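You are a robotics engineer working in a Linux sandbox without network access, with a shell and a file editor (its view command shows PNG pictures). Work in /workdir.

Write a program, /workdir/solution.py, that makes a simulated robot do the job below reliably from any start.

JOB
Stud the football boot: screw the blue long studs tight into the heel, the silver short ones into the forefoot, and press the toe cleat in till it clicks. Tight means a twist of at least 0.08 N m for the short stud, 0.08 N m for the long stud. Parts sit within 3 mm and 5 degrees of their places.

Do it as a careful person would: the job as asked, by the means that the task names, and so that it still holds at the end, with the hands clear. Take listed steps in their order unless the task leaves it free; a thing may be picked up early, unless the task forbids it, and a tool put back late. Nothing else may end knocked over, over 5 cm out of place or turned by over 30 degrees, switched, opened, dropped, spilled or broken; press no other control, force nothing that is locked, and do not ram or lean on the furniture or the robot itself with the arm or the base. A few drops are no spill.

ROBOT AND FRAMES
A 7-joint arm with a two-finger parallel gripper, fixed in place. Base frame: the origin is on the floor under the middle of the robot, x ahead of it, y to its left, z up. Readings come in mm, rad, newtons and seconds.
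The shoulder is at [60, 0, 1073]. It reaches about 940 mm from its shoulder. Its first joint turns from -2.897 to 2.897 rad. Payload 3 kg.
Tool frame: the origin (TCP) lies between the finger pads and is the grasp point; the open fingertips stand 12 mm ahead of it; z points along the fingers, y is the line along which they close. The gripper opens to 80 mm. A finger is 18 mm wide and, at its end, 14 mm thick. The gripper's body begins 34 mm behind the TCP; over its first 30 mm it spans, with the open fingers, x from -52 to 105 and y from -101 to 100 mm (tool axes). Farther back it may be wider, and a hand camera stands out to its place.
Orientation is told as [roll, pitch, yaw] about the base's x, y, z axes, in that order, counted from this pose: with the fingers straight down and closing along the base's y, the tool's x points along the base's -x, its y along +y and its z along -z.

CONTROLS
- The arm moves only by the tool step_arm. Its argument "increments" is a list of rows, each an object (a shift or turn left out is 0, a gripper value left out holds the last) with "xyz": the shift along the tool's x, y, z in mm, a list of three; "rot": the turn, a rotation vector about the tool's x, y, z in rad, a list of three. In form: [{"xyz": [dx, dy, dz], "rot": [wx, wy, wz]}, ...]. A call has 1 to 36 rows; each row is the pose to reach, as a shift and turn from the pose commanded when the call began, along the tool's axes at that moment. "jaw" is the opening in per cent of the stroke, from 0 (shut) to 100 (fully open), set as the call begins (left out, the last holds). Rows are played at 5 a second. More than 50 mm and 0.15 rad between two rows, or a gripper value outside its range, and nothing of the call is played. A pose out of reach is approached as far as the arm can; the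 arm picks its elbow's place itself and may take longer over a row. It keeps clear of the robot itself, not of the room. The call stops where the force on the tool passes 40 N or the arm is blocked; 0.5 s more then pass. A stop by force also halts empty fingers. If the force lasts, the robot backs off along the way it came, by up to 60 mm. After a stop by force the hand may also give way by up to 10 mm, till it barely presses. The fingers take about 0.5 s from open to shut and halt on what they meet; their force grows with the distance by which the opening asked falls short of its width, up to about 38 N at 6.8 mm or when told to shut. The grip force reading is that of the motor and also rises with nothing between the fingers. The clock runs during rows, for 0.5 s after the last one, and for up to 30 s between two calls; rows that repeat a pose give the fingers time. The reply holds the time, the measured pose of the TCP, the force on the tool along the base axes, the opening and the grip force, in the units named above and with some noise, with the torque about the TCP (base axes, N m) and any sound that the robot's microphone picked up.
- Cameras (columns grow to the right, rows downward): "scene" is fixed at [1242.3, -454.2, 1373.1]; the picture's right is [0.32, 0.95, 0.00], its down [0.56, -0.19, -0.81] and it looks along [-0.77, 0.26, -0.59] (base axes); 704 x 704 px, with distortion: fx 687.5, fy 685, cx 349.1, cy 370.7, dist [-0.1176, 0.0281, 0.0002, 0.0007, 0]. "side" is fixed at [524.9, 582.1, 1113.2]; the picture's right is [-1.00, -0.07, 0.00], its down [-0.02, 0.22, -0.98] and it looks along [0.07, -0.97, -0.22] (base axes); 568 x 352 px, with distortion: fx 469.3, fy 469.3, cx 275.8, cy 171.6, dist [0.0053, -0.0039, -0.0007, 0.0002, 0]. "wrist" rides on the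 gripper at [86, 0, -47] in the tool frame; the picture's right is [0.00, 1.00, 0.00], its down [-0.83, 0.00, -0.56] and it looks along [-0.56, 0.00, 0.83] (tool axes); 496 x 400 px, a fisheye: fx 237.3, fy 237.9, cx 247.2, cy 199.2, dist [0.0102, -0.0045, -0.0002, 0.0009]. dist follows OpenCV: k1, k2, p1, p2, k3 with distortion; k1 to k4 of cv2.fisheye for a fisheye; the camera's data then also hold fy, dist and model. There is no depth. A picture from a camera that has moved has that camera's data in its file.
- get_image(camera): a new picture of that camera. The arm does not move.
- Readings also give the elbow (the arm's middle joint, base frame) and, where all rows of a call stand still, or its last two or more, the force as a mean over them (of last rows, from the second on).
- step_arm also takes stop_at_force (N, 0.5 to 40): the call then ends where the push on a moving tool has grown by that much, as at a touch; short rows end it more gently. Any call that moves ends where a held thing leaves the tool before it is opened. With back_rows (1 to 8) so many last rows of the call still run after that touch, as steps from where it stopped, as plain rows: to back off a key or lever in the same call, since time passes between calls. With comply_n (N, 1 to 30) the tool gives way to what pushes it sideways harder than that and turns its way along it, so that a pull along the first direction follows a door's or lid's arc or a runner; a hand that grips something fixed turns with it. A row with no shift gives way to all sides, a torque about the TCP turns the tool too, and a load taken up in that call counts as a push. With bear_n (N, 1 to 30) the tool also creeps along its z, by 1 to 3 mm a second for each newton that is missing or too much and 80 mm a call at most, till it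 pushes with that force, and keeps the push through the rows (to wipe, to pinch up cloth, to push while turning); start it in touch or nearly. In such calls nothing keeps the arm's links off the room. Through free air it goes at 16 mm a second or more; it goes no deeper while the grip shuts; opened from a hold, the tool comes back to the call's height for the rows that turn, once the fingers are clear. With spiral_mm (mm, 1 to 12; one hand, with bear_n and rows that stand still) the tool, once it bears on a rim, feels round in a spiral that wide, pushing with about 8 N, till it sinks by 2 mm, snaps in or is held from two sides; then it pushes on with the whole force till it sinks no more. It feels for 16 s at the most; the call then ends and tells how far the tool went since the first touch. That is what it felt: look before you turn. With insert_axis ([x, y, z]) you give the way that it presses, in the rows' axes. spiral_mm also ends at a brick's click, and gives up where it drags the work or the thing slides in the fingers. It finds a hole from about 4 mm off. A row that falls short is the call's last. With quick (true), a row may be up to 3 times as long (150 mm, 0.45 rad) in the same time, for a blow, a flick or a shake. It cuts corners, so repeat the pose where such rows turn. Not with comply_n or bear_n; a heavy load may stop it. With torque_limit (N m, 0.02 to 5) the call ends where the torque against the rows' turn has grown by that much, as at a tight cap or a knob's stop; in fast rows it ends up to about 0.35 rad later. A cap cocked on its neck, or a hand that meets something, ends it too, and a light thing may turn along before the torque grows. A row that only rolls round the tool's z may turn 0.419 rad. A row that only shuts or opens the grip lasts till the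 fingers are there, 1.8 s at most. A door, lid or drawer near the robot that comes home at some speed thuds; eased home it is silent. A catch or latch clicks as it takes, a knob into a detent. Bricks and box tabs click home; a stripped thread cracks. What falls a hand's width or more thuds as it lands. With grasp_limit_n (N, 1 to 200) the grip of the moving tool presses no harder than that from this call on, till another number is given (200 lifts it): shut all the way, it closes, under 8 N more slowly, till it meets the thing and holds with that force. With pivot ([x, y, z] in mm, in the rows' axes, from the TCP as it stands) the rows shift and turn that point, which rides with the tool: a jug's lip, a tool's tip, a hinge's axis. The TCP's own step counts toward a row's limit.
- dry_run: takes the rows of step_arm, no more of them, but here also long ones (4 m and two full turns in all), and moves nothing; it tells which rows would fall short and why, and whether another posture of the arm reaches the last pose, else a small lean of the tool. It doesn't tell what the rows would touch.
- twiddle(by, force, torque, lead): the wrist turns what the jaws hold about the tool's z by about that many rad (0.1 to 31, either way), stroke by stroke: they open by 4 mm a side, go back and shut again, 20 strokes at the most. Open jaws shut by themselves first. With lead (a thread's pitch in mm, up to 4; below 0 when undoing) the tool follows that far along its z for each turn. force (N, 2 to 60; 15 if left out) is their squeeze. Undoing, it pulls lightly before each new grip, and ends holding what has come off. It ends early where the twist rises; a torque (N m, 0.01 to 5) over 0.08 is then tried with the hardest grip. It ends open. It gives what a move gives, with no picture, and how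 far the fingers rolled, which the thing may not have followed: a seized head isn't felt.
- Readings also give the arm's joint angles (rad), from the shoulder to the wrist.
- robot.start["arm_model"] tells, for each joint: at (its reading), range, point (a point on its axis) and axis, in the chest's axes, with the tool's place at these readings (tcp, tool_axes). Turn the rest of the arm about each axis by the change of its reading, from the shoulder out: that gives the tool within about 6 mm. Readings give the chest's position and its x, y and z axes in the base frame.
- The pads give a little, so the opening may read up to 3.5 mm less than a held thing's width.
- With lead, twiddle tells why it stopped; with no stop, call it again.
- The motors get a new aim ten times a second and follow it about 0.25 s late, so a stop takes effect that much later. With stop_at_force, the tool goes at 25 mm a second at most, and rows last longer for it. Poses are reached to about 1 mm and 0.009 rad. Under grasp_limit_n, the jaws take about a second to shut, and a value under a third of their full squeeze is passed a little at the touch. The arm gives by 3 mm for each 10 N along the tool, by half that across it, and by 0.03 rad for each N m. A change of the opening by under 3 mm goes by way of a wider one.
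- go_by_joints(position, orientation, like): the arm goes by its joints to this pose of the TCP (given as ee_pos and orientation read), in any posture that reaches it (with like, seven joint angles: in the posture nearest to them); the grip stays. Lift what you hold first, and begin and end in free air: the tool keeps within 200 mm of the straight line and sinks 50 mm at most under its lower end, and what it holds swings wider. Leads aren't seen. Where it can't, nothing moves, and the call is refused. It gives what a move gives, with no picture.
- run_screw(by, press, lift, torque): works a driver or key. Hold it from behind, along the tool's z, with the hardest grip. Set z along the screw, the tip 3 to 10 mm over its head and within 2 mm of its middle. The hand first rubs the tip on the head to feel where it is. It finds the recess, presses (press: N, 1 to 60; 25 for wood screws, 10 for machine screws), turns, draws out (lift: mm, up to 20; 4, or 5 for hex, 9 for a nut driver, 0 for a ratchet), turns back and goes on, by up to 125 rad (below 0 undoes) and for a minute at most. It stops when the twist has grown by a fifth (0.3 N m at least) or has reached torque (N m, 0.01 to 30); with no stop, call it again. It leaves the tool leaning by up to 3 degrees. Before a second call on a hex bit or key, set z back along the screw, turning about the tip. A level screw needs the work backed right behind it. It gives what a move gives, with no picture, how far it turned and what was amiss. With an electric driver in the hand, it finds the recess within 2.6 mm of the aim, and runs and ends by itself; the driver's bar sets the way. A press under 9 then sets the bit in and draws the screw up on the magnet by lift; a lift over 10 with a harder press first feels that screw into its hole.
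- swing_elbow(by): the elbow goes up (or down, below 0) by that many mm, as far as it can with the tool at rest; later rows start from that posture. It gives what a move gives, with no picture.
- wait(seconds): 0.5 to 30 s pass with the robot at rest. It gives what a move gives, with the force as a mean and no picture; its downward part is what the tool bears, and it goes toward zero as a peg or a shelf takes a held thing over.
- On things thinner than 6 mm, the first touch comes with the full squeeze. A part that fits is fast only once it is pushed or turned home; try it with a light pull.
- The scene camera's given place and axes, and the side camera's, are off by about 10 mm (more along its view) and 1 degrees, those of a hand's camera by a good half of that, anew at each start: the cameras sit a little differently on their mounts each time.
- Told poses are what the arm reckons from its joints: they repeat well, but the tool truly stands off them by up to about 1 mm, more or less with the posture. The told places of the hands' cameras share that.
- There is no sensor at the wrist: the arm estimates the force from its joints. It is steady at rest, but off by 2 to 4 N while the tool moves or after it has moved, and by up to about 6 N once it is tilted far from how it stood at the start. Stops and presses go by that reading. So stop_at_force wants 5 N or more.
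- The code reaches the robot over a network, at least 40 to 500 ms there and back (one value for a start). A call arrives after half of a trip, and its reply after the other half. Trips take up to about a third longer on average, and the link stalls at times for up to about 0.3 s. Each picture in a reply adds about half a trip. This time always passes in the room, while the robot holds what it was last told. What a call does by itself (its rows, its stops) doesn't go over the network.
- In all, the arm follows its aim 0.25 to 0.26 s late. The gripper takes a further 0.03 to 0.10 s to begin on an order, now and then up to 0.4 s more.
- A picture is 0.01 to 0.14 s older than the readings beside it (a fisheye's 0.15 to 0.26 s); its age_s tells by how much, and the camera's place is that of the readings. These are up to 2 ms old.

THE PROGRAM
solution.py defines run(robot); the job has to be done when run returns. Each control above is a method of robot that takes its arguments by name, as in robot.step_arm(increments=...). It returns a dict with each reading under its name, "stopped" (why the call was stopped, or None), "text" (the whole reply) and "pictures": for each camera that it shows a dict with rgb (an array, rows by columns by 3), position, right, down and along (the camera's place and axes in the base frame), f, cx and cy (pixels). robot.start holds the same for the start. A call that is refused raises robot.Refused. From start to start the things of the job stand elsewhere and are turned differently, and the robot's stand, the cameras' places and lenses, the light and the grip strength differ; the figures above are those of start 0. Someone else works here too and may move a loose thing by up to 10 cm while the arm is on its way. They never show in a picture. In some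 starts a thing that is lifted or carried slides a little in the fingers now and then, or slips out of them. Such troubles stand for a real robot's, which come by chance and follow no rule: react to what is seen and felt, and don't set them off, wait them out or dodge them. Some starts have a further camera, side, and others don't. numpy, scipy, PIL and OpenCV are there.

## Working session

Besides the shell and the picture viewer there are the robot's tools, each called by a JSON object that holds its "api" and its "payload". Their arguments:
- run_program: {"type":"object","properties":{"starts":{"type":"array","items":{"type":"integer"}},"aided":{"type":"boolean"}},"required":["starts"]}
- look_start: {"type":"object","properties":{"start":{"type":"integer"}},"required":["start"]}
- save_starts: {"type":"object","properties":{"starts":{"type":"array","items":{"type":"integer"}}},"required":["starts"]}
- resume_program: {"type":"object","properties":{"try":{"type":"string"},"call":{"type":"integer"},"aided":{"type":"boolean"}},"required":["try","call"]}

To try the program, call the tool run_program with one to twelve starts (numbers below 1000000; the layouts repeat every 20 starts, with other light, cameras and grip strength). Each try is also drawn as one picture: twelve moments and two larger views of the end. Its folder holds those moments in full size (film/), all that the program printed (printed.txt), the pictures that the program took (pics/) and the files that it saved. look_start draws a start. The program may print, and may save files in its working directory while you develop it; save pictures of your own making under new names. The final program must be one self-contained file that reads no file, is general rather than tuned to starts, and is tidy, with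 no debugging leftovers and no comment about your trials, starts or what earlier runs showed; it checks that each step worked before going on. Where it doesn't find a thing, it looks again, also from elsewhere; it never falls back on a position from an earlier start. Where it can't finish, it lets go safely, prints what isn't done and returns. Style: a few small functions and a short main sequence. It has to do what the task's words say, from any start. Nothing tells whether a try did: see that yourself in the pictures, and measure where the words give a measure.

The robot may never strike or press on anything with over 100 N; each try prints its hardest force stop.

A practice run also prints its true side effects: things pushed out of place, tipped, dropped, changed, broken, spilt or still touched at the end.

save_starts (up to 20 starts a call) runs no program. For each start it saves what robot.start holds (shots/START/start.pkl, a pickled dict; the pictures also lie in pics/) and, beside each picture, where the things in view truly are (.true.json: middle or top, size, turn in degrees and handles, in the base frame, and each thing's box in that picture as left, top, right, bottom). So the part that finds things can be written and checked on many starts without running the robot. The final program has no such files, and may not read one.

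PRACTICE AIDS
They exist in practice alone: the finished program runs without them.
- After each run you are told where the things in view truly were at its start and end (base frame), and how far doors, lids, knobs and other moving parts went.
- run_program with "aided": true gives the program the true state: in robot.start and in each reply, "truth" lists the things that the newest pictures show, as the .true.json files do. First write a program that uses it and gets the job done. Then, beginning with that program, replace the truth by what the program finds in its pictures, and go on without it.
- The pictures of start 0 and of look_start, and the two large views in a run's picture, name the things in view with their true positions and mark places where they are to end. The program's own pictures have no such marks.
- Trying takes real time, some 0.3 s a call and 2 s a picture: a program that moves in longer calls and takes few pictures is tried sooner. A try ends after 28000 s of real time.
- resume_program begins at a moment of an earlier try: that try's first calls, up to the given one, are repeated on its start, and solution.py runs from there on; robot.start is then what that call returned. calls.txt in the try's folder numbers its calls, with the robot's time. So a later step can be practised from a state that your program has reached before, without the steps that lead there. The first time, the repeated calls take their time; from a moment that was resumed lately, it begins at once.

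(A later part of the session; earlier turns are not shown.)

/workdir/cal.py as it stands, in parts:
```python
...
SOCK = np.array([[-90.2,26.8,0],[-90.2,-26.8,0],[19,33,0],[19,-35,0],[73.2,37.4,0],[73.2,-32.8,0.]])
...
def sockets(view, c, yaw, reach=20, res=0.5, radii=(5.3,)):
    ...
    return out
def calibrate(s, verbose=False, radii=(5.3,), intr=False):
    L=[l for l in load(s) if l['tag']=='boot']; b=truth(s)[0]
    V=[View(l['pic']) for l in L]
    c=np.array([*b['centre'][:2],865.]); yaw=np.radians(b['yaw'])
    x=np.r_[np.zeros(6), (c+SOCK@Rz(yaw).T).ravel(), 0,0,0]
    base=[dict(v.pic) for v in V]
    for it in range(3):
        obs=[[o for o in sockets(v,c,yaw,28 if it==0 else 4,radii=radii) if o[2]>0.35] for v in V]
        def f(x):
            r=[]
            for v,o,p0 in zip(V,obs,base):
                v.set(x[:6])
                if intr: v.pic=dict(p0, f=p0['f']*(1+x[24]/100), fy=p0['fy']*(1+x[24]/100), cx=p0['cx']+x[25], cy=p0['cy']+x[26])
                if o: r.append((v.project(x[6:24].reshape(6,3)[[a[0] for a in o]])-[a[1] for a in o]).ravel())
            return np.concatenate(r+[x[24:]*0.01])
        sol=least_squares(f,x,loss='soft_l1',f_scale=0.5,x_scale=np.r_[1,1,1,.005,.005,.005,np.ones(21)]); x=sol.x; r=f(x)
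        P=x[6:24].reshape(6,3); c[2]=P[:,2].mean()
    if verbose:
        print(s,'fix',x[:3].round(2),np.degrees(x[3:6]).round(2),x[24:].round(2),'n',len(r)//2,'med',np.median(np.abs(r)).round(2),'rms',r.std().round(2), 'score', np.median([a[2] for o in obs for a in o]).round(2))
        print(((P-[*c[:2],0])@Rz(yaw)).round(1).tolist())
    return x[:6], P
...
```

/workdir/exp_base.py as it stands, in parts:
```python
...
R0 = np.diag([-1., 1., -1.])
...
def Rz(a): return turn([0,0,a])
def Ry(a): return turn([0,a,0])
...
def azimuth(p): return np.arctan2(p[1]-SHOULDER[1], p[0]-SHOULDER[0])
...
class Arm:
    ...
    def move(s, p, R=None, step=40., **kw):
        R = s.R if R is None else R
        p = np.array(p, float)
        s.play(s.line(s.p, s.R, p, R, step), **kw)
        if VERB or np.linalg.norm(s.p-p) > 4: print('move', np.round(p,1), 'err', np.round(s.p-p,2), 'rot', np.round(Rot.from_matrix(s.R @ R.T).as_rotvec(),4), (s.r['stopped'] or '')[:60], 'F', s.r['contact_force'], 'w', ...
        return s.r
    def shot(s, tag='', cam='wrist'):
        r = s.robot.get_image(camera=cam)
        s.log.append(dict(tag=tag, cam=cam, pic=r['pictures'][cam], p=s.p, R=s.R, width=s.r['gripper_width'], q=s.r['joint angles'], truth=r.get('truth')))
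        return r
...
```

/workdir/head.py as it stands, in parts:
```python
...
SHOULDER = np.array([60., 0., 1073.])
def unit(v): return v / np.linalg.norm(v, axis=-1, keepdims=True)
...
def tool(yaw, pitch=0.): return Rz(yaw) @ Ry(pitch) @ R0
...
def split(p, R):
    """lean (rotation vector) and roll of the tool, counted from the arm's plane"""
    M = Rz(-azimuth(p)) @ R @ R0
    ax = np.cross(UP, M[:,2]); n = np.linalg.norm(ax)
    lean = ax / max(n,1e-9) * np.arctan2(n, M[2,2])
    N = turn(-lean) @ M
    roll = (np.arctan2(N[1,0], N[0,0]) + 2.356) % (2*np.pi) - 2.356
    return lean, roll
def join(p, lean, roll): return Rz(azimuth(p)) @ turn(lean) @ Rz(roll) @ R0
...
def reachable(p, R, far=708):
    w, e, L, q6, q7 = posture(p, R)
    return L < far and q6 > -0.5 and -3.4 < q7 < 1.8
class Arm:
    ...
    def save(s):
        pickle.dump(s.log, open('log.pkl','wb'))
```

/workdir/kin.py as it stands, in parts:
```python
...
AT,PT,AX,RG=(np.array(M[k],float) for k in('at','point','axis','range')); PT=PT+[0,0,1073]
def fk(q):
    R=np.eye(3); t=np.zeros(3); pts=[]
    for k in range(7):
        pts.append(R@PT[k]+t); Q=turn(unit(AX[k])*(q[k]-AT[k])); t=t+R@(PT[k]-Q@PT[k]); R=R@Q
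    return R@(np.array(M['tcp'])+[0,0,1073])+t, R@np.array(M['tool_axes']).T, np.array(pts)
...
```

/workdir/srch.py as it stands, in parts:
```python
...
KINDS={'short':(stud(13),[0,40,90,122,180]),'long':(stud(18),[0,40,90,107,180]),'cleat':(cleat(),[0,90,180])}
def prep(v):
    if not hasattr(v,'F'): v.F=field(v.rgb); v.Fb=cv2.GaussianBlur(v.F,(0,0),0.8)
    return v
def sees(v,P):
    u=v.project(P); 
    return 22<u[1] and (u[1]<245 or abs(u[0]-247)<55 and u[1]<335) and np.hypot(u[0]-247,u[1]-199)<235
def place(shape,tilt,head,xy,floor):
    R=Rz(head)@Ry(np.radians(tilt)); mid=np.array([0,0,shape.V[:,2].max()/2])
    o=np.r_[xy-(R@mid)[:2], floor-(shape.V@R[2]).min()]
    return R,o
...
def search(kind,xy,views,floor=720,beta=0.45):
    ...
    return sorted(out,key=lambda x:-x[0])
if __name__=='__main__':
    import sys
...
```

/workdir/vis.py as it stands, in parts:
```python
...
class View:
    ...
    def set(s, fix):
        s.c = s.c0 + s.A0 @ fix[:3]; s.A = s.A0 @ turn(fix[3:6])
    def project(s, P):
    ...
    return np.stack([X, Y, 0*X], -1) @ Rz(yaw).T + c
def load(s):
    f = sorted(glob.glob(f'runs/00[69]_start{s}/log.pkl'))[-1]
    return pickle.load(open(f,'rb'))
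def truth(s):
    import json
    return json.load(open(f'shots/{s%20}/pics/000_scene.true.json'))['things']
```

{"api": "run_program", "payload": {"starts": [4], "aided": true}}

```text
start 4: the program crashed; ended at 32 s after 18 calls; force stops 0; side effects: none; picture: runs/011_start4/film.png
truly, at the start (base frame, mm): football boot middle [553.0, -14.0, 792.0], turned -136.0 degrees; short stud middle [458.0, -462.0, 729.0], turned 1.0 degrees; short stud middle [583.0, -283.0, 729.0], turned 0.0 degrees; short stud middle [460.0, -315.0, 729.0], turned -96.0 degrees; short stud middle [445.0, -377.0, 729.0], turned -24.0 degrees; long stud middle [449.0, -434.0, 728.0], turned 92.0 degrees; long stud middle [592.0, -381.0, 728.0], turned -136.0 degrees; toe cleat middle [507.0, -280.0, 730.0], turned -32.0 degrees; stud block middle [520.0, -380.0, 731.0], turned -90.0 degrees
truly, at the end (base frame, mm): football boot middle [553.0, -14.0, 792.0], turned -136.0 degrees; short stud middle [458.0, -462.0, 729.0], turned 1.0 degrees; short stud middle [583.0, -283.0, 729.0], turned 0.0 degrees; short stud middle [460.0, -315.0, 729.0], turned -96.0 degrees; short stud middle [445.0, -377.0, 729.0], turned -24.0 degrees; long stud middle [449.0, -434.0, 728.0], turned 92.0 degrees; long stud middle [592.0, -381.0, 728.0], turned -136.0 degrees; toe cleat middle [507.0, -280.0, 730.0], turned -32.0 degrees; shoe cleaner spray middle [720.0, -610.0, 832.0], turned -70.0 degrees; stud block middle [520.0, -380.0, 731.0], turned -90.0 degrees; shoe cleaner spray trigger middle [710.0, -581.0, 900.0], turned to -0.0 degrees (shut 0.0, open 20.0); sponge middle [750.0, -500.0, 736.0]; pale buffing brush middle [845.0, -560.0, 737.0], turned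 -95.0 degrees; black polishing brush middle [920.0, -565.0, 737.0], turned -86.0 degrees
truly, parts that move: shoe cleaner spray trigger turns from 0 (shut) to 20 (open) degrees: -0 at the start, -0 to -0 on the way, -0 at the end
move [ 480. -630.  725.] err [-0.9 -0.3 10.1] rot [ 0.0026 -0.0048 -0.0017] stopped in row 16: the force on the tool changed by as much  F [-3.1, -0.4, 3.0] w 15.8 t 17.7
40 40 h 15.1 tip 15.0 [-3.1, -0.4, 3.0] [0.19, -0.11, 0.0] [51.2, -326.0, 1055.1] [-1.803, 1.47, 0.922, 1.463, -0.967, 0.269, -3.643]
move [ 480. -630.  725.] err [0.4 1.2 9.9] rot [-0.005   0.0084 -0.0063] stopped in row 16: the force on the tool changed by as much  F [-1.7, -0.5, 1.6] w 15.8 t 26.0
40 50 h 14.9 tip 14.6 [-1.7, -0.5, 1.6] [0.22, -0.12, 0.01] [18.9, -313.0, 990.0] [-1.937, 1.721, 1.115, 1.447, -1.274, 0.264, -3.629]
move [ 480. -630.  775.] err [-0.2  2.5 18.8] rot [ 0.0122  0.0404 -0.0159]  F [-1.1, -1.8, 0.5] w 15.8 t 30.1
Traceback (most recent call last):
  File "solution.py", line 165, in run
    r=a.move([*p[:2],725], R, step=3, stop_at_force=6)
  File "solution.py", line 57, in move
    s.play(s.line(s.p, s.R, p, R, step), **kw)
    ~~~~~~^^^^^^^^^^^^^^^^^^^^^^^^^^^^^^^^^^^^
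  File "solution.py", line 51, in play
    s.r = s.robot.step_arm(increments=rows, **kw)
          ~~~~~~~~~~~~~~~~^^^^^^^^^^^^^^^^^^^^^^^
Refused: row 1 steps farther than a row can; nothing moved
```

```bash
cd /workdir && cat >> kin.py <<'E'
E
cat > k2.py <<'E'
from kin import *
def lean(head, th): return Rz(head+np.pi) @ Ry(th) @ R0
from scipy.optimize import least_squares
def ik(p,R,q0):
    def f(q):
        a,b,pts=fk(q); return np.r_[a-p,200*Rot.from_matrix(b@R.T).as_rotvec(), 0.002*(1400-pts[3,2])]
    s=least_squares(f,np.clip(q0,RG[:,0]+.03,RG[:,1]-.03),bounds=(RG[:,0]+.02,RG[:,1]-.02),max_nfev=40)
    return s.x, np.linalg.norm(s.fun[:6])
for r in (550,650,750):
  for head in (20,40,60,90,-20,-40,-60,-90):
    line=f'r{r} h{head}'
    q=np.array([0,.5,0,1.6,0,.5,(-3.6 if head<0 else 2.0)])
    for th in range(0,76,5):
        R=lean(np.radians(head),np.radians(th)); p=np.array([60+r,0,735.])
        q,e=ik(p,R,q); pts=fk(q)[2]
        if th in (30,50,60,70): line+=f' | {th}: '+(f'e{pts[3,2]:.0f} w{pts[4,2]:.0f} {q[4:].round(1)}' if e<1 else 'no')
    print(line,flush=True)
E
timeout 550 python3 k2.py; ls runs/011_start4/pics
```

```text
r550 h20 | 30: e1268 w946 [2.2 0.2 0.8] | 50: e1277 w934 [2.6 0.6 0.2] | 60: e1272 w914 [2.6 0.9 0.1] | 70: e1259 w888 [2.6 1.1 0.1]
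r550 h40 | 30: e1271 w947 [1.7 0.2 0.7] | 50: e1273 w931 [2.1 0.7 0.4] | 60: e1265 w912 [2.2 0.9 0.2] | 70: e1250 w887 [2.2 1.1 0.2]
r550 h60 | 30: e1274 w945 [1.3 0.4 0.8] | 50: e1264 w929 [1.6 0.8 0.4] | 60: e1252 w910 [1.7 1.  0.4] | 70: e1234 w885 [1.7 1.2 0.3]
r550 h90 | 30: e1265 w948 [0.9 0.7 0.7] | 50: e1240 w927 [1.  1.  0.5] | 60: e1219 w907 [1.1 1.2 0.5] | 70: e1194 w881 [1.1 1.4 0.4]
r550 h-20 | 30: e1247 w872 [ 0.3 -0.4 -2.8] | 50: no | 60: no | 70: no
r550 h-40 | 30: e1271 w947 [-1.7  0.2 -0.7] | 50: e1273 w931 [-2.1  0.7 -0.4] | 60: e1265 w912 [-2.2  0.9 -0.2] | 70: e1250 w887 [-2.2  1.1 -0.2]
r550 h-60 | 30: e1274 w945 [-1.3  0.4 -0.8] | 50: e1264 w929 [-1.6  0.8 -0.4] | 60: e1252 w910 [-1.7  1.  -0.4] | 70: e1234 w885 [-1.7  1.2 -0.3]
r550 h-90 | 30: e1265 w948 [-0.9  0.7 -0.7] | 50: e1239 w927 [-1.   1.  -0.5] | 60: e1219 w907 [-1.1  1.2 -0.5] | 70: e1194 w881 [-1.1  1.4 -0.4]
r650 h20 | 30: e1224 w927 [1.6 0.1 1.3] | 50: e1231 w929 [2.5 0.5 0.4] | 60: e1231 w912 [2.6 0.7 0.3] | 70: e1224 w888 [2.6 0.9 0.1]
r650 h40 | 30: e1230 w930 [1.3 0.3 1.2] | 50: e1229 w924 [1.9 0.6 0.6] | 60: e1224 w907 [2.1 0.8 0.4] | 70: e1212 w884 [2.1 1.  0.3]
r650 h60 | 30: e1228 w934 [1.1 0.5 1.1] | 50: e1218 w921 [1.5 0.8 0.7] | 60: e1206 w903 [1.6 1.  0.6] | 70: e1190 w879 [1.7 1.1 0.5]
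r650 h90 | 30: e1210 w941 [0.7 0.8 0.9] | 50: e1179 w919 [1.  1.1 0.7] | 60: e1155 w899 [1.  1.3 0.7] | 70: e1127 w872 [1.1 1.4 0.6]
r650 h-20 | 30: e1224 w927 [-1.6  0.1 -1.3] | 50: e1231 w929 [-2.5  0.5 -0.4] | 60: e1231 w912 [-2.6  0.7 -0.3] | 70: e1224 w887 [-2.6  0.9 -0.2]
r650 h-40 | 30: e1230 w930 [-1.3  0.3 -1.2] | 50: e1229 w924 [-1.9  0.6 -0.6] | 60: e1224 w907 [-2.1  0.8 -0.4] | 70: e1212 w884 [-2.1  1.  -0.3]
r650 h-60 | 30: e1228 w934 [-1.1  0.5 -1.1] | 50: e1218 w921 [-1.5  0.8 -0.7] | 60: e1206 w903 [-1.6  1.  -0.6] | 70: e1190 w879 [-1.7  1.1 -0.5]
r650 h-90 | 30: e1210 w941 [-0.7  0.8 -0.9] | 50: e1179 w919 [-1.   1.1 -0.7] | 60: e1155 w899 [-1.   1.3 -0.7] | 70: e1126 w872 [-1.1  1.4 -0.6]
r750 h20 | 30: e1154 w905 [1.4 0.4 1.8] | 50: e1164 w915 [2.2 0.3 0.8] | 60: e1169 w906 [2.4 0.5 0.5] | 70: e1167 w884 [2.6 0.7 0.3]
r750 h40 | 30: e1167 w911 [0.9 0.4 1.6] | 50: e1165 w910 [1.7 0.5 0.9] | 60: e1162 w897 [1.9 0.7 0.7] | 70: e1153 w876 [2.1 0.9 0.6]
r750 h60 | 30: e1156 w922 [0.8 0.6 1.4] | 50: e1147 w907 [1.3 0.8 1. ] | 60: e1136 w891 [1.5 0.9 0.8] | 70: e1119 w868 [1.6 1.1 0.7]
r750 h90 | 30: e1111 w933 [0.5 1.  1.1] | 50: e1057 w904 [0.8 1.3 1. ] | 60: e994 w875 [0.7 1.4 1.1] | 70: no
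r750 h-20 | 30: e1167 w893 [-0.7  0.1 -2.1] | 50: e1164 w915 [-2.2  0.3 -0.8] | 60: e1169 w905 [-2.4  0.5 -0.5] | 70: e1167 w884 [-2.6  0.7 -0.3]
r750 h-40 | 30: e1167 w911 [-0.9  0.4 -1.6] | 50: e1165 w910 [-1.7  0.5 -0.9] | 60: e1162 w897 [-1.9  0.7 -0.7] | 70: e1153 w876 [-2.1  0.9 -0.6]
r750 h-60 | 30: e1156 w922 [-0.8  0.6 -1.4] | 50: e1147 w907 [-1.3  0.8 -1. ] | 60: e1136 w891 [-1.5  0.9 -0.8] | 70: e1119 w868 [-1.6  1.1 -0.7]
r750 h-90 | 30: e1111 w933 [-0.5  1.  -1.1] | 50: e1057 w904 [-0.8  1.3 -1. ] | 60: e994 w875 [-0.6  1.4 -1.1] | 70: no
000_scene.json
000_scene.png
000_side.json
000_side.png
000_wrist.json
000_wrist.png
010_scene.json
010_scene.png
016_scene.json
016_scene.png
```

```bash
cd /workdir
cat exp_base.py > solution.py && cat >> solution.py <<'E'
def lean(head, th):
    """tool pointing along head, camera side up for th>0"""
    return Rz(head+np.pi) @ Ry(th) @ R0
def run(robot):
    a = Arm(robot); d=np.radians
    p = np.array([480,-640,900.]); az=azimuth(p)
    a.move([*(a.p[:2]+[150,-50]),1000]); a.move([*p[:2],1000]); 
    for hd in (-55,):
        a.move(p, lean(az+d(hd),0), jaw=20)
        for th in (55,60,65,70,75):
            R = lean(az+d(hd), d(th))
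            a.move([*p[:2],800], R); a.move([*p[:2],775], R)
            r=a.move([*p[:2],725], R, step=3, stop_at_force=6)
            print(hd, th, 'h', (a.p[2]-720).round(1), 'tip', (12*np.cos(d(th))+9*np.sin(d(th))).round(1), r['contact_force'], r['wrist_torque'], r['elbow'], r['joint angles'])
            a.shot('','side'); 
            a.move([*p[:2],800], R)
        a.move(p, lean(az+d(hd),0))
E
```

```text
(no output)
```

{"api": "run_program", "payload": {"starts": [4]}}

```text
start 4: the program ran to its end; ended at 49 s after 29 calls; force stops 0; side effects: none; picture: runs/012_start4/film.png
truly, at the start (base frame, mm): football boot middle [553.0, -14.0, 792.0], turned -136.0 degrees; short stud middle [458.0, -462.0, 729.0], turned 1.0 degrees; short stud middle [583.0, -283.0, 729.0], turned 0.0 degrees; short stud middle [460.0, -315.0, 729.0], turned -96.0 degrees; short stud middle [445.0, -377.0, 729.0], turned -24.0 degrees; long stud middle [449.0, -434.0, 728.0], turned 92.0 degrees; long stud middle [592.0, -381.0, 728.0], turned -136.0 degrees; toe cleat middle [507.0, -280.0, 730.0], turned -32.0 degrees; stud block middle [520.0, -380.0, 731.0], turned -90.0 degrees
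truly, at the end (base frame, mm): football boot middle [553.0, -14.0, 792.0], turned -136.0 degrees; short stud middle [458.0, -462.0, 729.0], turned 1.0 degrees; short stud middle [583.0, -283.0, 729.0], turned 0.0 degrees; short stud middle [460.0, -315.0, 729.0], turned -96.0 degrees; short stud middle [445.0, -377.0, 729.0], turned -24.0 degrees; long stud middle [449.0, -434.0, 728.0], turned 92.0 degrees; long stud middle [592.0, -381.0, 728.0], turned -136.0 degrees; toe cleat middle [507.0, -280.0, 730.0], turned -32.0 degrees; shoe cleaner spray trigger middle [710.0, -581.0, 900.0], turned to -0.0 degrees (shut 0.0, open 20.0); shoe cleaner spray middle [720.0, -610.0, 832.0], turned -70.0 degrees; stud block middle [526.0, -384.0, 731.0], turned -90.0 degrees; sponge middle [750.0, -500.0, 736.0]; pale buffing brush middle [845.0, -560.0, 737.0], turned -95.0 degrees
truly, parts that move: shoe cleaner spray trigger turns from 0 (shut) to 20 (open) degrees: -0 at the start, -0 to -0 on the way, -0 at the end
move [ 480. -640.  725.] err [ 2.7 -2.9 21.5] rot [-0.0114 -0.0144  0.0018] stopped in row 14: the arm was blocked (forearm on something F [-3.0, 0.8, 2.1] w 15.8 t 15.6
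-55 55 h 26.5 tip 14.3 [-3.0, 0.8, 2.1] [0.06, -0.24, 0.31] [364.1, -113.0, 1037.2] [-0.134, 1.553, -1.044, 1.415, 0.246, 0.363, -1.679]
move [ 480. -640.  725.] err [ 4.8 -0.9 24.5] rot [-0.0088 -0.0088  0.0043] stopped in row 13: the arm was blocked (forearm on something F [-3.0, -0.3, 2.9] w 15.8 t 23.8
-55 60 h 29.5 tip 13.8 [-3.0, -0.3, 2.9] [0.37, -0.22, 0.33] [365.1, -109.0, 1036.0] [-0.12, 1.56, -1.058, 1.421, 0.045, 0.37, -1.487]
move [ 480. -640.  725.] err [ 0.2 -0.4 23. ] rot [-0.     -0.0014  0.0031] stopped in row 11: the force on the tool changed by as much  F [-2.9, 0.2, 2.1] w 15.8 t 31.1
-55 65 h 28.0 tip 13.2 [-2.9, 0.2, 2.1] [0.16, -0.23, 0.34] [366.1, -108.0, 1034.8] [-0.115, 1.566, -1.063, 1.424, -0.152, 0.386, -1.307]
move [ 480. -640.  725.] err [ 1.1  0.8 28. ] rot [ 0.0056 -0.0041  0.0031] stopped in row 10: the force on the tool changed by as much  F [-2.6, 1.0, 3.6] w 15.8 t 37.8
-55 70 h 33.0 tip 12.6 [-2.6, 1.0, 3.6] [0.45, -0.19, 0.39] [365.9, -110.0, 1041.1] [-0.124, 1.539, -1.044, 1.41, -0.391, 0.438, -1.11]
move [ 480. -640.  725.] err [-0.1  0.7 33.7] rot [-0.0007 -0.0017  0.0041] stopped in row 7: the force on the tool changed by as much a F [-2.6, 0.0, 3.6] w 15.8 t 44.0
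-55 75 h 38.7 tip 11.8 [-2.6, 0.0, 3.6] [0.44, -0.36, 0.31] [365.9, -109.0, 1039.0] [-0.12, 1.546, -1.044, 1.393, -0.548, 0.504, -0.967]
```

```bash
cd /workdir && python3 - <<'E'
s=open('solution.py').read()
s=s.replace("a.move([*p[:2],800], R); a.move([*p[:2],775], R)","a.move([*p[:2],800], R); a.r=robot.swing_elbow(by=200); print(a.r['elbow'], a.r['clock']); a.move([*p[:2],765], R)")
open('solution.py','w').write(s)
E
sed -i 's/^def run(robot):/def run(robot):/' solution.py; ls runs/012_start4/pics
```

```text
000_scene.json
000_scene.png
000_side.json
000_side.png
000_wrist.json
000_wrist.png
009_side.json
009_side.png
015_side.json
015_side.png
021_side.json
021_side.png
027_side.json
027_side.png
033_side.json
033_side.png
```

{"api": "run_program", "payload": {"starts": [4], "aided": true}}

```text
start 4: the program ran to its end; ended at 52 s after 34 calls; force stops 0; side effects: none; picture: runs/013_start4/film.png
truly, at the start (base frame, mm): football boot middle [553.0, -14.0, 792.0], turned -136.0 degrees; short stud middle [458.0, -462.0, 729.0], turned 1.0 degrees; short stud middle [583.0, -283.0, 729.0], turned 0.0 degrees; short stud middle [460.0, -315.0, 729.0], turned -96.0 degrees; short stud middle [445.0, -377.0, 729.0], turned -24.0 degrees; long stud middle [449.0, -434.0, 728.0], turned 92.0 degrees; long stud middle [592.0, -381.0, 728.0], turned -136.0 degrees; toe cleat middle [507.0, -280.0, 730.0], turned -32.0 degrees; stud block middle [520.0, -380.0, 731.0], turned -90.0 degrees
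truly, at the end (base frame, mm): football boot middle [553.0, -14.0, 792.0], turned -136.0 degrees; short stud middle [458.0, -462.0, 729.0], turned 1.0 degrees; short stud middle [583.0, -283.0, 729.0], turned 0.0 degrees; short stud middle [460.0, -315.0, 729.0], turned -96.0 degrees; short stud middle [445.0, -377.0, 729.0], turned -24.0 degrees; long stud middle [449.0, -434.0, 728.0], turned 92.0 degrees; long stud middle [592.0, -381.0, 728.0], turned -136.0 degrees; toe cleat middle [507.0, -280.0, 730.0], turned -32.0 degrees; shoe cleaner spray trigger middle [710.0, -581.0, 900.0], turned to -0.0 degrees (shut 0.0, open 20.0); shoe cleaner spray middle [720.0, -610.0, 832.0], turned -70.0 degrees; stud block middle [520.0, -380.0, 731.0], turned -90.0 degrees; sponge middle [750.0, -500.0, 736.0]; pale buffing brush middle [845.0, -560.0, 737.0], turned -95.0 degrees
truly, parts that move: shoe cleaner spray trigger turns from 0 (shut) to 20 (open) degrees: -0 at the start, -0 to -0 on the way, -0 at the end
[285.0, -211.0, 1180.9] 12.1
move [ 480. -640.  725.] err [-0.4  0.3 11.4] rot [ 0.0035 -0.0045 -0.0025] stopped in row 12: the force on the tool changed by as much  F [-2.4, -0.1, 3.3] w 15.8 t 16.4
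-55 55 h 16.4 tip 14.3 [-2.4, -0.1, 3.3] [0.28, -0.07, 0.39] [294.2, -220.0, 1134.1] [-0.686, 1.138, -0.274, 1.328, -1.218, 0.667, -0.946]
[266.1, -230.0, 1180.0] 20.7
move [ 480. -640.  725.] err [ 0.2 -0.2 17.2] rot [ 0.0026 -0.0021  0.0001] stopped in row 10: the force on the tool changed by as much  F [-0.9, -0.3, 2.8] w 15.8 t 24.8
-55 60 h 22.2 tip 13.8 [-0.9, -0.3, 2.8] [0.41, -0.21, 0.2] [276.0, -236.8, 1135.9] [-0.819, 1.121, -0.054, 1.318, -1.497, 0.846, -0.846]
[279.1, -221.0, 1172.8] 28.8
move [ 480. -640.  725.] err [ 0.  -0.1 23. ] rot [ 0.0006  0.0029 -0.002 ] stopped in row 8: the force on the tool changed by as much a F [-3.4, 0.0, 3.3] w 15.8 t 32.5
-55 65 h 28.0 tip 13.2 [-3.4, 0.0, 3.3] [0.26, -0.3, 0.43] [285.9, -227.2, 1134.0] [-0.759, 1.131, -0.112, 1.321, -1.527, 0.895, -0.785]
[290.0, -211.9, 1167.0] 36.5
move [ 480. -640.  725.] err [-0.3 -0.4 28.2] rot [ 0.0053 -0.0021  0.0044] stopped in row 6: the force on the tool changed by as much a F [-3.0, 1.2, 2.6] w 15.8 t 39.6
-55 70 h 33.2 tip 12.6 [-3.0, 1.2, 2.6] [0.4, -0.21, 0.56] [295.1, -218.9, 1130.1] [-0.709, 1.143, -0.162, 1.321, -1.555, 0.934, -0.73]
[300.0, -206.0, 1156.1] 43.6
move [ 480. -640.  725.] err [-0.6  0.3 33.3] rot [ 0.002  -0.0003  0.0004] stopped in row 5: the force on the tool changed by as much a F [-1.8, 0.1, 4.0] w 15.8 t 46.6
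-55 75 h 38.3 tip 11.8 [-1.8, 0.1, 4.0] [0.51, -0.29, 0.33] [304.9, -209.9, 1123.9] [-0.656, 1.164, -0.211, 1.318, -1.574, 0.99, -0.681]
```

```bash
cd /workdir
python3 - <<'E'
from srch import *
FX=pickle.load(open('fix.pkl','rb'))
for s in FX:
    L=load(s)
    for i,t in enumerate(truth(s)[1:8]):
        if t['tilt'] in (0,180): continue
        kind={'short stud':'short','long stud':'long','toe cleat':'cleat'}[t['name']]
        c=np.array(t['centre'])
        V=[prep(v) for v in (View(l['pic'],FX[s]) for l in L if l['tag']==f'part{i}') if sees(v,c)]
        r=search(kind,c[:2],V,720)[0]
        print(s,kind,t['tilt'],t['yaw'],'h',round(np.degrees(r[4])), 'diff', round((np.degrees(r[4])-t['yaw'])%360), t['size'], t['foot_top_z'])
E
```

```text
0 long 107 -110.0 h 330 diff 80 [16.0, 19.0, 24.0] [713.0, 743.0]
17 short 122 -127.0 h 159 diff 286 [16.0, 19.0, 18.0] [714.0, 744.0]
17 short 40 93.0 h 159 diff 66 [16.0, 19.0, 18.0] [713.0, 743.0]
13 short 122 -141.0 h 39 diff 180 [16.0, 19.0, 18.0] [717.0, 741.0]
13 long 107 -44.0 h 135 diff 179 [16.0, 19.0, 24.0] [717.0, 740.0]
15 long 107 139.0 h 138 diff 359 [16.0, 19.0, 24.0] [717.0, 740.0]
15 cleat 90 139.0 h 15 diff 236 [12.0, 28.0, 20.0] [720.0, 732.0]
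16 long 107 60.0 h 60 diff 360 [16.0, 19.0, 24.0] [717.0, 740.0]
16 cleat 90 -171.0 h 219 diff 30 [12.0, 28.0, 20.0] [720.0, 732.0]
6 long 90 -97.0 h 270 diff 7 [16.0, 19.0, 24.0] [720.0, 736.0]
```

```bash
cd /workdir && python3 - <<'E'
import re
def body(f, stop=None):
    s=open(f).read()
    s=re.sub(r'^from (head|vis|eng|srch) import \*\n','',s,flags=re.M)
    return s.split(stop)[0] if stop else s
s=body('head.py')+body('vis.py','def load')+body('cal.py','def calibrate')+body('eng.py')+body('srch.py',"if __name__")
s+='''
d=np.radians
def lean(head, th):
    """tool pointing along head when th>0 (camera up); th<0: camera down, pointing the other way"""
    return Rz(head+np.pi) @ Ry(th) @ R0
def calib(a, c, yaw):
    V=[]
    for roll, t in [(-90,(40,0,110)), (-90,(0,0,70)), (0,(10,0,130)), (0,(-20,30,70)), (90,(40,0,110)), (180,(60,0,110)), (180,(0,0,70))]:
        R = Rz(azimuth(c)+d(roll)) @ R0
        p = c - R @ np.array(t, float)
        while not reachable(p, R, 700): p -= 5*unit(p-SHOULDER)*[1,1,0]
        a.move(p, R, jaw=100); V.append(View(a.shot('boot')['pictures']['wrist']))
    x=np.r_[np.zeros(6), (c+SOCK@Rz(yaw).T).ravel()]
    for it in range(3):
        obs=[[o for o in sockets(v,c,yaw,28 if it==0 else 4,radii=(3.7,5.3)) if o[2]>0.35] for v in V]
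        def f(x):
            r=[[(x[8:24:3].mean()-865)*3]]
            for v,o in zip(V,obs):
                v.set(x[:6])
                if o: r.append((v.project(x[6:24].reshape(6,3)[[a[0] for a in o]])-[a[1] for a in o]).ravel())
            return np.concatenate(r)
        x=least_squares(f,x,loss='soft_l1',f_scale=0.5,x_scale=np.r_[1,1,1,.005,.005,.005,np.ones(18)]).x; r=f(x)
        P=x[6:24].reshape(6,3); c[2]=P[:,2].mean()
    print('fix',x[:6].round(4).tolist(),np.median(np.abs(r)).round(2), P.round(1).tolist())
    return x[:6], P
def brief(r): return ' | '.join(l for l in r['text'].split('\\n') if not l.startswith(('chest','elbow','joint','stops so','mean f'))).replace("; the commanded pose now lies on the row's line, as far along as the tool got",'')
def settle(a,p,R):
    a.move(p,R)
    for k in range(2):
        if np.linalg.norm(a.p-p)>0.4 or Rot.from_matrix(a.R@R.T).magnitude()>0.005: a.move(p,R)
def go(a,p,R,z=830,**kw):
    if a.p[2]<z-5: a.move([*a.p[:2],z])
    a.move([*p[:2],z],R,**kw); a.r=a.robot.swing_elbow(by=200)
def inspect(a,fix,kind,xy,floor=720,rolls=(0,90)):
    V=[]; c=np.array([*xy,730.])
    for roll in rolls:
        R=tool(azimuth(c)+d(roll)); p=np.r_[c[:2]-25*R[:2,0],790.]
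        while not reachable(p, R, 705): p -= 5*unit(p-SHOULDER)*[1,1,0]
        if a.p[2]<785: a.move([*a.p[:2],790])
        a.move(p,R,jaw=100); V.append(prep(View(a.shot('part')['pictures']['wrist'],fix)))
    r=search(kind,np.array(xy,float),V,floor)[0]
    print('seen',kind,r[3],'q',round(r[1],2),'head',round(np.degrees(r[4])),r[5].round(1))
    return place(KINDS[kind][0],r[3],r[4],r[5],floor)
def near(a,xy,name):
    T=[t for t in a.shot('t')['truth'] if name in t['name']]
    t=min(T,key=lambda t:np.linalg.norm(np.array(t['centre'][:2])-xy))
    return t['centre'],t['tilt'],t['yaw']
'''
open('exp2.py','w').write(s)
E
cat exp2.py > solution.py && cat >> solution.py <<'E'
def run(robot):
    a = Arm(robot); T=robot.start['truth']
    a.move([*(a.p[:2]+[150,0]),1000])
    fix,P=calib(a,np.array([*T[0]['centre'][:2],865.]),d(T[0]['yaw']))
    a.move([*a.p[:2],1000]); a.move([592,-381,1000],tool(azimuth([592,-381]))); a.r=robot.swing_elbow(by=200)
    Rp,o=inspect(a,fix,'long',(592,-381))
    ax=Rp[:,2]; h=np.arctan2(ax[1],ax[0]); g=o+9.5*ax
    R=tool(h+np.pi); 
    if not reachable(g,R): print('flip')
    go(a,g,R,790,jaw=35); settle(a,np.array([*g[:2],734.]),R); a.move(a.p,R,jaw=0); print('w',a.r['gripper_width'], a.r['gripper_force'])
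    S=np.array([480,-640,734.]); H=azimuth(S)-d(55)
    go(a,S,lean(H+np.pi,0),800); print('w',a.r['gripper_width']); a.shot('held')
    a.move(S+[0,0,6]); print(brief(a.move(S-[0,0,4],step=1,stop_at_force=5)))
    a.move(a.p,jaw=35); a.move(a.p+[0,0,50]); print(near(a,S[:2],'long'))
    Rp,o=inspect(a,fix,'long',S[:2]+2*np.array([-np.cos(H),-np.sin(H)]))
    a.save()
E
```

```text
(no output)
```

{"api": "run_program", "payload": {"starts": [4], "aided": true}}

```text
start 4: the program ran to its end; ended at 82 s after 44 calls; force stops 0; side effects: none; picture: runs/014_start4/film.png
truly, at the start (base frame, mm): football boot middle [553.0, -14.0, 792.0], turned -136.0 degrees; short stud middle [458.0, -462.0, 729.0], turned 1.0 degrees; short stud middle [583.0, -283.0, 729.0], turned 0.0 degrees; short stud middle [460.0, -315.0, 729.0], turned -96.0 degrees; short stud middle [445.0, -377.0, 729.0], turned -24.0 degrees; long stud middle [449.0, -434.0, 728.0], turned 92.0 degrees; long stud middle [592.0, -381.0, 728.0], turned -136.0 degrees; toe cleat middle [507.0, -280.0, 730.0], turned -32.0 degrees; stud block middle [520.0, -380.0, 731.0], turned -90.0 degrees
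truly, at the end (base frame, mm): football boot middle [553.0, -14.0, 792.0], turned -136.0 degrees; short stud middle [458.0, -462.0, 729.0], turned 1.0 degrees; short stud middle [583.0, -283.0, 729.0], turned 0.0 degrees; short stud middle [460.0, -315.0, 729.0], turned -96.0 degrees; short stud middle [445.0, -377.0, 729.0], turned -24.0 degrees; long stud middle [449.0, -434.0, 728.0], turned 92.0 degrees; long stud middle [481.0, -640.0, 728.0], turned -32.0 degrees; toe cleat middle [507.0, -280.0, 730.0], turned -32.0 degrees; shoe cleaner spray middle [720.0, -610.0, 832.0], turned -70.0 degrees; shoe cleaner spray trigger middle [710.0, -581.0, 900.0], turned to -0.0 degrees (shut 0.0, open 20.0); stud block middle [520.0, -380.0, 731.0], turned -90.0 degrees; sponge middle [750.0, -500.0, 736.0]; pale buffing brush middle [845.0, -560.0, 737.0], turned -95.0 degrees; black polishing brush middle [920.0, -565.0, 737.0], turned -86.0 degrees; brown dusting brush middle [905.0, -435.0, 737.0], turned -2.0 degrees
truly, parts that move: shoe cleaner spray trigger turns from 0 (shut) to 20 (open) degrees: -0 at the start, -0 to -0 on the way, -0 at the end
fix [-6.7195, 1.8538, 0.5812, 0.0044, 0.0028, 0.0036] 0.13 [[635.7, 28.6, 864.8], [599.1, 66.6, 864.8], [562.3, -50.7, 865.2], [515.7, -2.2, 865.0], [526.7, -91.4, 865.3], [478.4, -41.2, 865.0]]
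seen long 107 q 0.98 head 324 [ 592.4 -381.6]
w 17.3 43.8
w 17.3
clock: 70.7 | ee_pos: [480.1, -640.4, 733.4] | orientation: [-0.004, 0.001, -1.96] | contact_force: [0.5, -2.1, 1.9] | wrist_torque: [0.19, 0.16, -0.04] | gripper_width: 17.3 | gripper_force: 44.1 | stopped in row 10: the force on the tool changed by as much as was asked
([481.0, -640.0, 728.0], 107, -32.0)
seen long 107 q 0.88 head 66 [ 481.1 -640.1]
```

```bash
cd /workdir && tail -4 runs/014_start4/calls.txt; cat exp2.py > solution.py && cat >> solution.py <<'E'
fix=np.array([-6.7195, 1.8538, 0.5812, 0.0044, 0.0028, 0.0036])
def setdown(a, shape, Rh, oh, R, xy, floor=720):
    low=((shape.V@Rh.T+oh)@R.T)[:,2].min()
    p=np.r_[xy-(R@(oh+Rh@[0,0,9.5]))[:2], floor-low]
    go(a,p,R,790); a.move(p+[0,0,12]); settle(a,p+[0,0,3],R); a.shot('hover')
    r=a.move(p-[0,0,4],R,step=1,stop_at_force=5); print('touch at',(a.p-p).round(1), 'tilt', np.degrees(np.arccos((a.R@Rh)[2,2])).round(1), 'tcp', a.p[2], r['gripper_width'])
def run(robot):
    a = Arm(robot); sh=KINDS['long'][0]; xy=np.array([481.1,-640.1]); h=d(66)
    Rp,o=place(sh,107,h,xy,720)
    for want in (42,39,45):
        g=o+11*Rp[:,2]; H=h+np.pi
        R=lean(H+np.pi,-d(30)); p=np.array([*g[:2],735.8])+[*(R[:2,2]*-4),0]
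        go(a,p,R,790,jaw=35); a.move(p+[0,0,12]); settle(a,p,R); a.move(a.p,R,jaw=0)
        Rh,oh=a.R.T@Rp,a.R.T@(o-a.p); print('w',a.r['gripper_width'], 'hex in hand',(oh+9.5*Rh[:,2]).round(1))
        a.move(a.p+[0,0,40])
        setdown(a,sh,Rh,oh,lean(H,d(77-want)),xy)
        a.move(a.p,jaw=27); print(near(a,xy,'long')); a.move(a.p+[0,0,50],jaw=40); t=near(a,xy,'long'); print(t)
        if t[1]<100: break
        Rp,o=inspect(a,fix,'long',t[0][:2]); 
        h1=np.arctan2(Rp[1,2],Rp[0,2]); g=o+9.5*Rp[:,2]
        R=tool(h1+np.pi) if reachable(g,tool(h1+np.pi)) else tool(h1); Rn=Rz(h-h1)@R
        go(a,g,R,790,jaw=35); settle(a,np.array([*g[:2],734.]),R); a.move(a.p,R,jaw=0)
        go(a,xy,Rn,790); a.move([*xy,734.]); a.move(a.p,jaw=35)
        Rp,o=inspect(a,fix,'long',xy)
    a.save()
E
```

```text
41 77.2 s step_arm
42 77.6 s get_image
43 81.3 s step_arm
44 81.6 s get_image
```

{"api": "resume_program", "payload": {"try": "014_start4", "call": 44, "aided": true}}

```text
start 4: the program ran to its end; ended at 117 s after 23 calls; force stops 0; side effects: none; picture: runs/015_start4/film.png
truly, at the start (base frame, mm): football boot middle [553.0, -14.0, 792.0], turned -136.0 degrees; short stud middle [458.0, -462.0, 729.0], turned 1.0 degrees; short stud middle [583.0, -283.0, 729.0], turned 0.0 degrees; short stud middle [460.0, -315.0, 729.0], turned -96.0 degrees; short stud middle [445.0, -377.0, 729.0], turned -24.0 degrees; long stud middle [449.0, -434.0, 728.0], turned 92.0 degrees; long stud middle [592.0, -381.0, 728.0], turned -136.0 degrees; toe cleat middle [507.0, -280.0, 730.0], turned -32.0 degrees; stud block middle [520.0, -380.0, 731.0], turned -90.0 degrees
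truly, at the end (base frame, mm): football boot middle [553.0, -14.0, 792.0], turned -136.0 degrees; short stud middle [458.0, -462.0, 729.0], turned 1.0 degrees; short stud middle [583.0, -283.0, 729.0], turned 0.0 degrees; short stud middle [460.0, -315.0, 729.0], turned -96.0 degrees; short stud middle [445.0, -377.0, 729.0], turned -24.0 degrees; long stud middle [449.0, -434.0, 728.0], turned 92.0 degrees; long stud middle [480.0, -640.0, 730.0], turned 178.0 degrees; toe cleat middle [507.0, -280.0, 730.0], turned -32.0 degrees; shoe cleaner spray middle [720.0, -610.0, 832.0], turned -70.0 degrees; shoe cleaner spray trigger middle [710.0, -581.0, 900.0], turned to -0.0 degrees (shut 0.0, open 20.0); stud block middle [520.0, -380.0, 731.0], turned -90.0 degrees; sponge middle [750.0, -500.0, 736.0]; pale buffing brush middle [845.0, -560.0, 737.0], turned -95.0 degrees; black polishing brush middle [920.0, -565.0, 737.0], turned -86.0 degrees
truly, parts that move: shoe cleaner spray trigger turns from 0 (shut) to 20 (open) degrees: -0 at the start, -0 to -0 on the way, -0 at the end
w 17.3 hex in hand [ 0.1 -0.4  8.2]
touch at [ 0.2  0.3 -0.4] tilt 42.1 tcp 734.9 17.3
([480.0, -640.0, 730.0], 40, 178.0)
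([480.0, -640.0, 730.0], 40, 178.0)
```

```bash
cd /workdir
tail -1 runs/015_start4/calls.txt; cat >> exp2.py <<'E'
def setdown(a, shape, Rh, oh, R, xy, floor=720, touch=True):
    low=((shape.V@Rh.T+oh)@R.T)[:,2].min()
    p=np.r_[xy-(R@(oh+Rh@[0,0,9.5]))[:2], floor-low]
    go(a,p,R,790); a.move(p+[0,0,12]); settle(a,p+[0,0,3],R)
    r=a.move(p-[0,0,4],R,step=1,stop_at_force=5); print('touch at',(a.p-p).round(1), 'tilt', np.degrees(np.arccos((a.R@Rh)[2,2])).round(1), 'tcp', a.p[2], r['gripper_width'])
def pick(a,Rp,o,R,hold=9.5,dx=0.,jaw=35,floor=720,dz=3.):
    g=o+hold*Rp[:,2]-dx*R[:,0]; h=floor+1.5+12*abs(R[2,2])+9*abs(R[2,0])
    p=g-R[:,2]*max((h-g[2])/-R[2,2],dz)
    go(a,p,R,790,jaw=jaw); a.move(p+[0,0,15]); settle(a,p,R); a.move(a.p,R,jaw=0)
    Rh,oh=a.R.T@Rp,a.R.T@(o-a.p); print('w',a.r['gripper_width'], 'hold in hand',(oh+hold*Rh[:,2]).round(1))
    a.move(a.p+[0,0,40]); a.shot('held')
    return Rh,oh
E
cat exp2.py > solution.py && cat >> solution.py <<'E'
fix=np.array([-6.7195, 1.8538, 0.5812, 0.0044, 0.0028, 0.0036])
P=np.array([[635.7, 28.6, 864.8], [599.1, 66.6, 864.8], [562.3, -50.7, 865.2], [515.7, -2.2, 865.0], [526.7, -91.4, 865.3], [478.4, -41.2, 865.0]])
def run(robot):
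    a = Arm(robot); sh=KINDS['long'][0]; xy=np.array([480,-640.])
    Rp,o=inspect(a,fix,'long',xy,rolls=(90,0)); H=np.arctan2(Rp[1,2],Rp[0,2])
    Rh,oh=pick(a,Rp,o,lean(H,0),dz=4)
    setdown(a,sh,Rh,oh,lean(H,d(40)),xy)
    a.move(a.p,jaw=35); a.move(a.p+[0,0,50]); print(near(a,xy,'long'))
    Rp,o=inspect(a,fix,'long',xy,rolls=(90,0)); h=np.arctan2(Rp[1,0],Rp[0,0])+d(30)
    h=azimuth(xy)+(h-azimuth(xy)+d(30))%d(60)-d(30)
    Rh,oh=pick(a,Rp,o,tool(h),dz=6)
    S=P[0]; R=tool(azimuth(S)); p=S-R@oh
    go(a,p,R,950); a.move(p+[0,0,15]); settle(a,p+[0,0,3],R); a.shot('hover')
    r=a.move(p-[0,0,6],R,step=1,stop_at_force=5); print('touch', (a.p-p).round(1), brief(r))
    a.move(a.p,jaw=35); print(near(a,S[:2],'long')); a.move(a.p+[0,0,30]); print(near(a,S[:2],'long'))
    a.save()
E
```

```text
67 116.9 s get_image
```

{"api": "resume_program", "payload": {"try": "015_start4", "call": 67, "aided": true}}

```text
start 4: the program ran to its end; ended at 190 s after 52 calls; force stops 0; side effects: none; picture: runs/016_start4/film.png
truly, at the start (base frame, mm): football boot middle [553.0, -14.0, 792.0], turned -136.0 degrees; short stud middle [458.0, -462.0, 729.0], turned 1.0 degrees; short stud middle [583.0, -283.0, 729.0], turned 0.0 degrees; short stud middle [460.0, -315.0, 729.0], turned -96.0 degrees; short stud middle [445.0, -377.0, 729.0], turned -24.0 degrees; long stud middle [449.0, -434.0, 728.0], turned 92.0 degrees; long stud middle [592.0, -381.0, 728.0], turned -136.0 degrees; toe cleat middle [507.0, -280.0, 730.0], turned -32.0 degrees; stud block middle [520.0, -380.0, 731.0], turned -90.0 degrees
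truly, at the end (base frame, mm): football boot middle [553.0, -14.0, 792.0], turned -136.0 degrees; short stud middle [458.0, -462.0, 729.0], turned 1.0 degrees; short stud middle [583.0, -283.0, 729.0], turned 0.0 degrees; short stud middle [460.0, -315.0, 729.0], turned -96.0 degrees; short stud middle [445.0, -377.0, 729.0], turned -24.0 degrees; long stud middle [449.0, -434.0, 728.0], turned 92.0 degrees; long stud middle [636.0, 29.0, 876.0], turned -88.0 degrees; toe cleat middle [507.0, -280.0, 730.0], turned -32.0 degrees; bamboo lacing stick middle [770.0, 75.0, 722.0], turned 65.0 degrees; white sneaker middle [891.0, 195.0, 773.0], turned -54.0 degrees; striped lace middle [879.0, 247.0, 750.0]; black canvas shoe middle [957.0, -81.0, 764.0], turned 169.0 degrees; cream polishing rag middle [922.0, -183.0, 726.0], its own corners [[843.0, -157.0, 723.0], [845.0, -158.0, 729.0], [994.0, -146.0, 729.0], [992.0, -144.0, 723.0]], 55% lying open; black canvas shoe middle [1018.0, 10.0, 764.0], turned -6.0 degrees
truly, parts that move: shoe cleaner spray trigger turns from 0 (shut) to 20 (open) degrees: -0 at the start, -0 to -0 on the way, -0 at the end
seen long 40 q 0.88 head 243 [ 480.4 -640.4]
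w 17.6 hold in hand [ 0.2 -0.3  4.5]
move [ 481.1 -637.2  728.9] err [0.07 0.15 6.22] rot [0.0045 0.002  0.0022] stopped in row 5: the force on the tool changed by as much a F [-1.1, -0.4, 3.6] w 17.6 t 149.6
touch at [0.1 0.2 2.2] tilt 0.6 tcp 735.1 17.6
([480.0, -640.0, 732.0], 0, -175.0)
seen long 0 q 1.04 head 6 [ 480. -641.]
w 15.1 hold in hand [-0.8 -0.1  6.3]
move [635.   28.7 874.6] err [-0.51  0.45  5.89] rot [ 0.0052 -0.0038 -0.0046] stopped in row 4: the force on the tool changed by as much a F [-2.6, 0.5, 0.7] w 15.1 t 186.2
touch [-0.5  0.4 -0.1] clock: 186.2 | ee_pos: [634.5, 29.1, 880.5] | orientation: [0.005, -0.004, 0.045] | contact_force: [-2.6, 0.5, 0.7] | wrist_torque: [-0.05, -0.1, 0.02] | gripper_width: 15.1 | gripper_force: 44.3 | stopped in row 4: the force on the tool changed by as much as was asked
([636.0, 29.0, 876.0], 0, -88.0)
([636.0, 29.0, 876.0], 0, -88.0)
```

```bash
cd /workdir
tail -1 runs/016_start4/calls.txt; cat exp2.py > solution.py && cat >> solution.py <<'E'
fix=np.array([-6.7195, 1.8538, 0.5812, 0.0044, 0.0028, 0.0036])
P=np.array([[635.7, 28.6, 864.8], [599.1, 66.6, 864.8], [562.3, -50.7, 865.2], [515.7, -2.2, 865.0], [526.7, -91.4, 865.3], [478.4, -41.2, 865.0]])
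def run(robot):
    a = Arm(robot); S=P[0]
    R=tool(azimuth(S),-d(6)); p=S+[0,0,9.5]-R[:,2]*7.5
    a.move(p+[0,0,30],R,jaw=40); settle(a,p,R)
    for k in range(4):
        a.r = robot.twiddle(by=15, lead=0.8, torque=0.15); print(brief(a.r)); print(near(a,S[:2],'long'), near(a,S[:2],'boot'))
        if a.r['stopped']: break
    R=tool(azimuth(S)); a.move(a.p+[0,0,30],jaw=40); a.move(S+[0,0,40],R); settle(a,S+[0,0,13.5],R)
    for t in (0.1,0.15,0.25,0.4,0.7,1.2):
        a.r = robot.twiddle(by=3, lead=0.8, torque=t); print(t,brief(a.r)); print(near(a,S[:2],'long'), near(a,S[:2],'boot'))
        a.move(S+[0,0,40],jaw=40); a.move(S+[0,0,40],R); settle(a,S+[0,0,13.5],R)
    a.move(S+[0,0,80])
E
```

```text
119 189.4 s get_image
```

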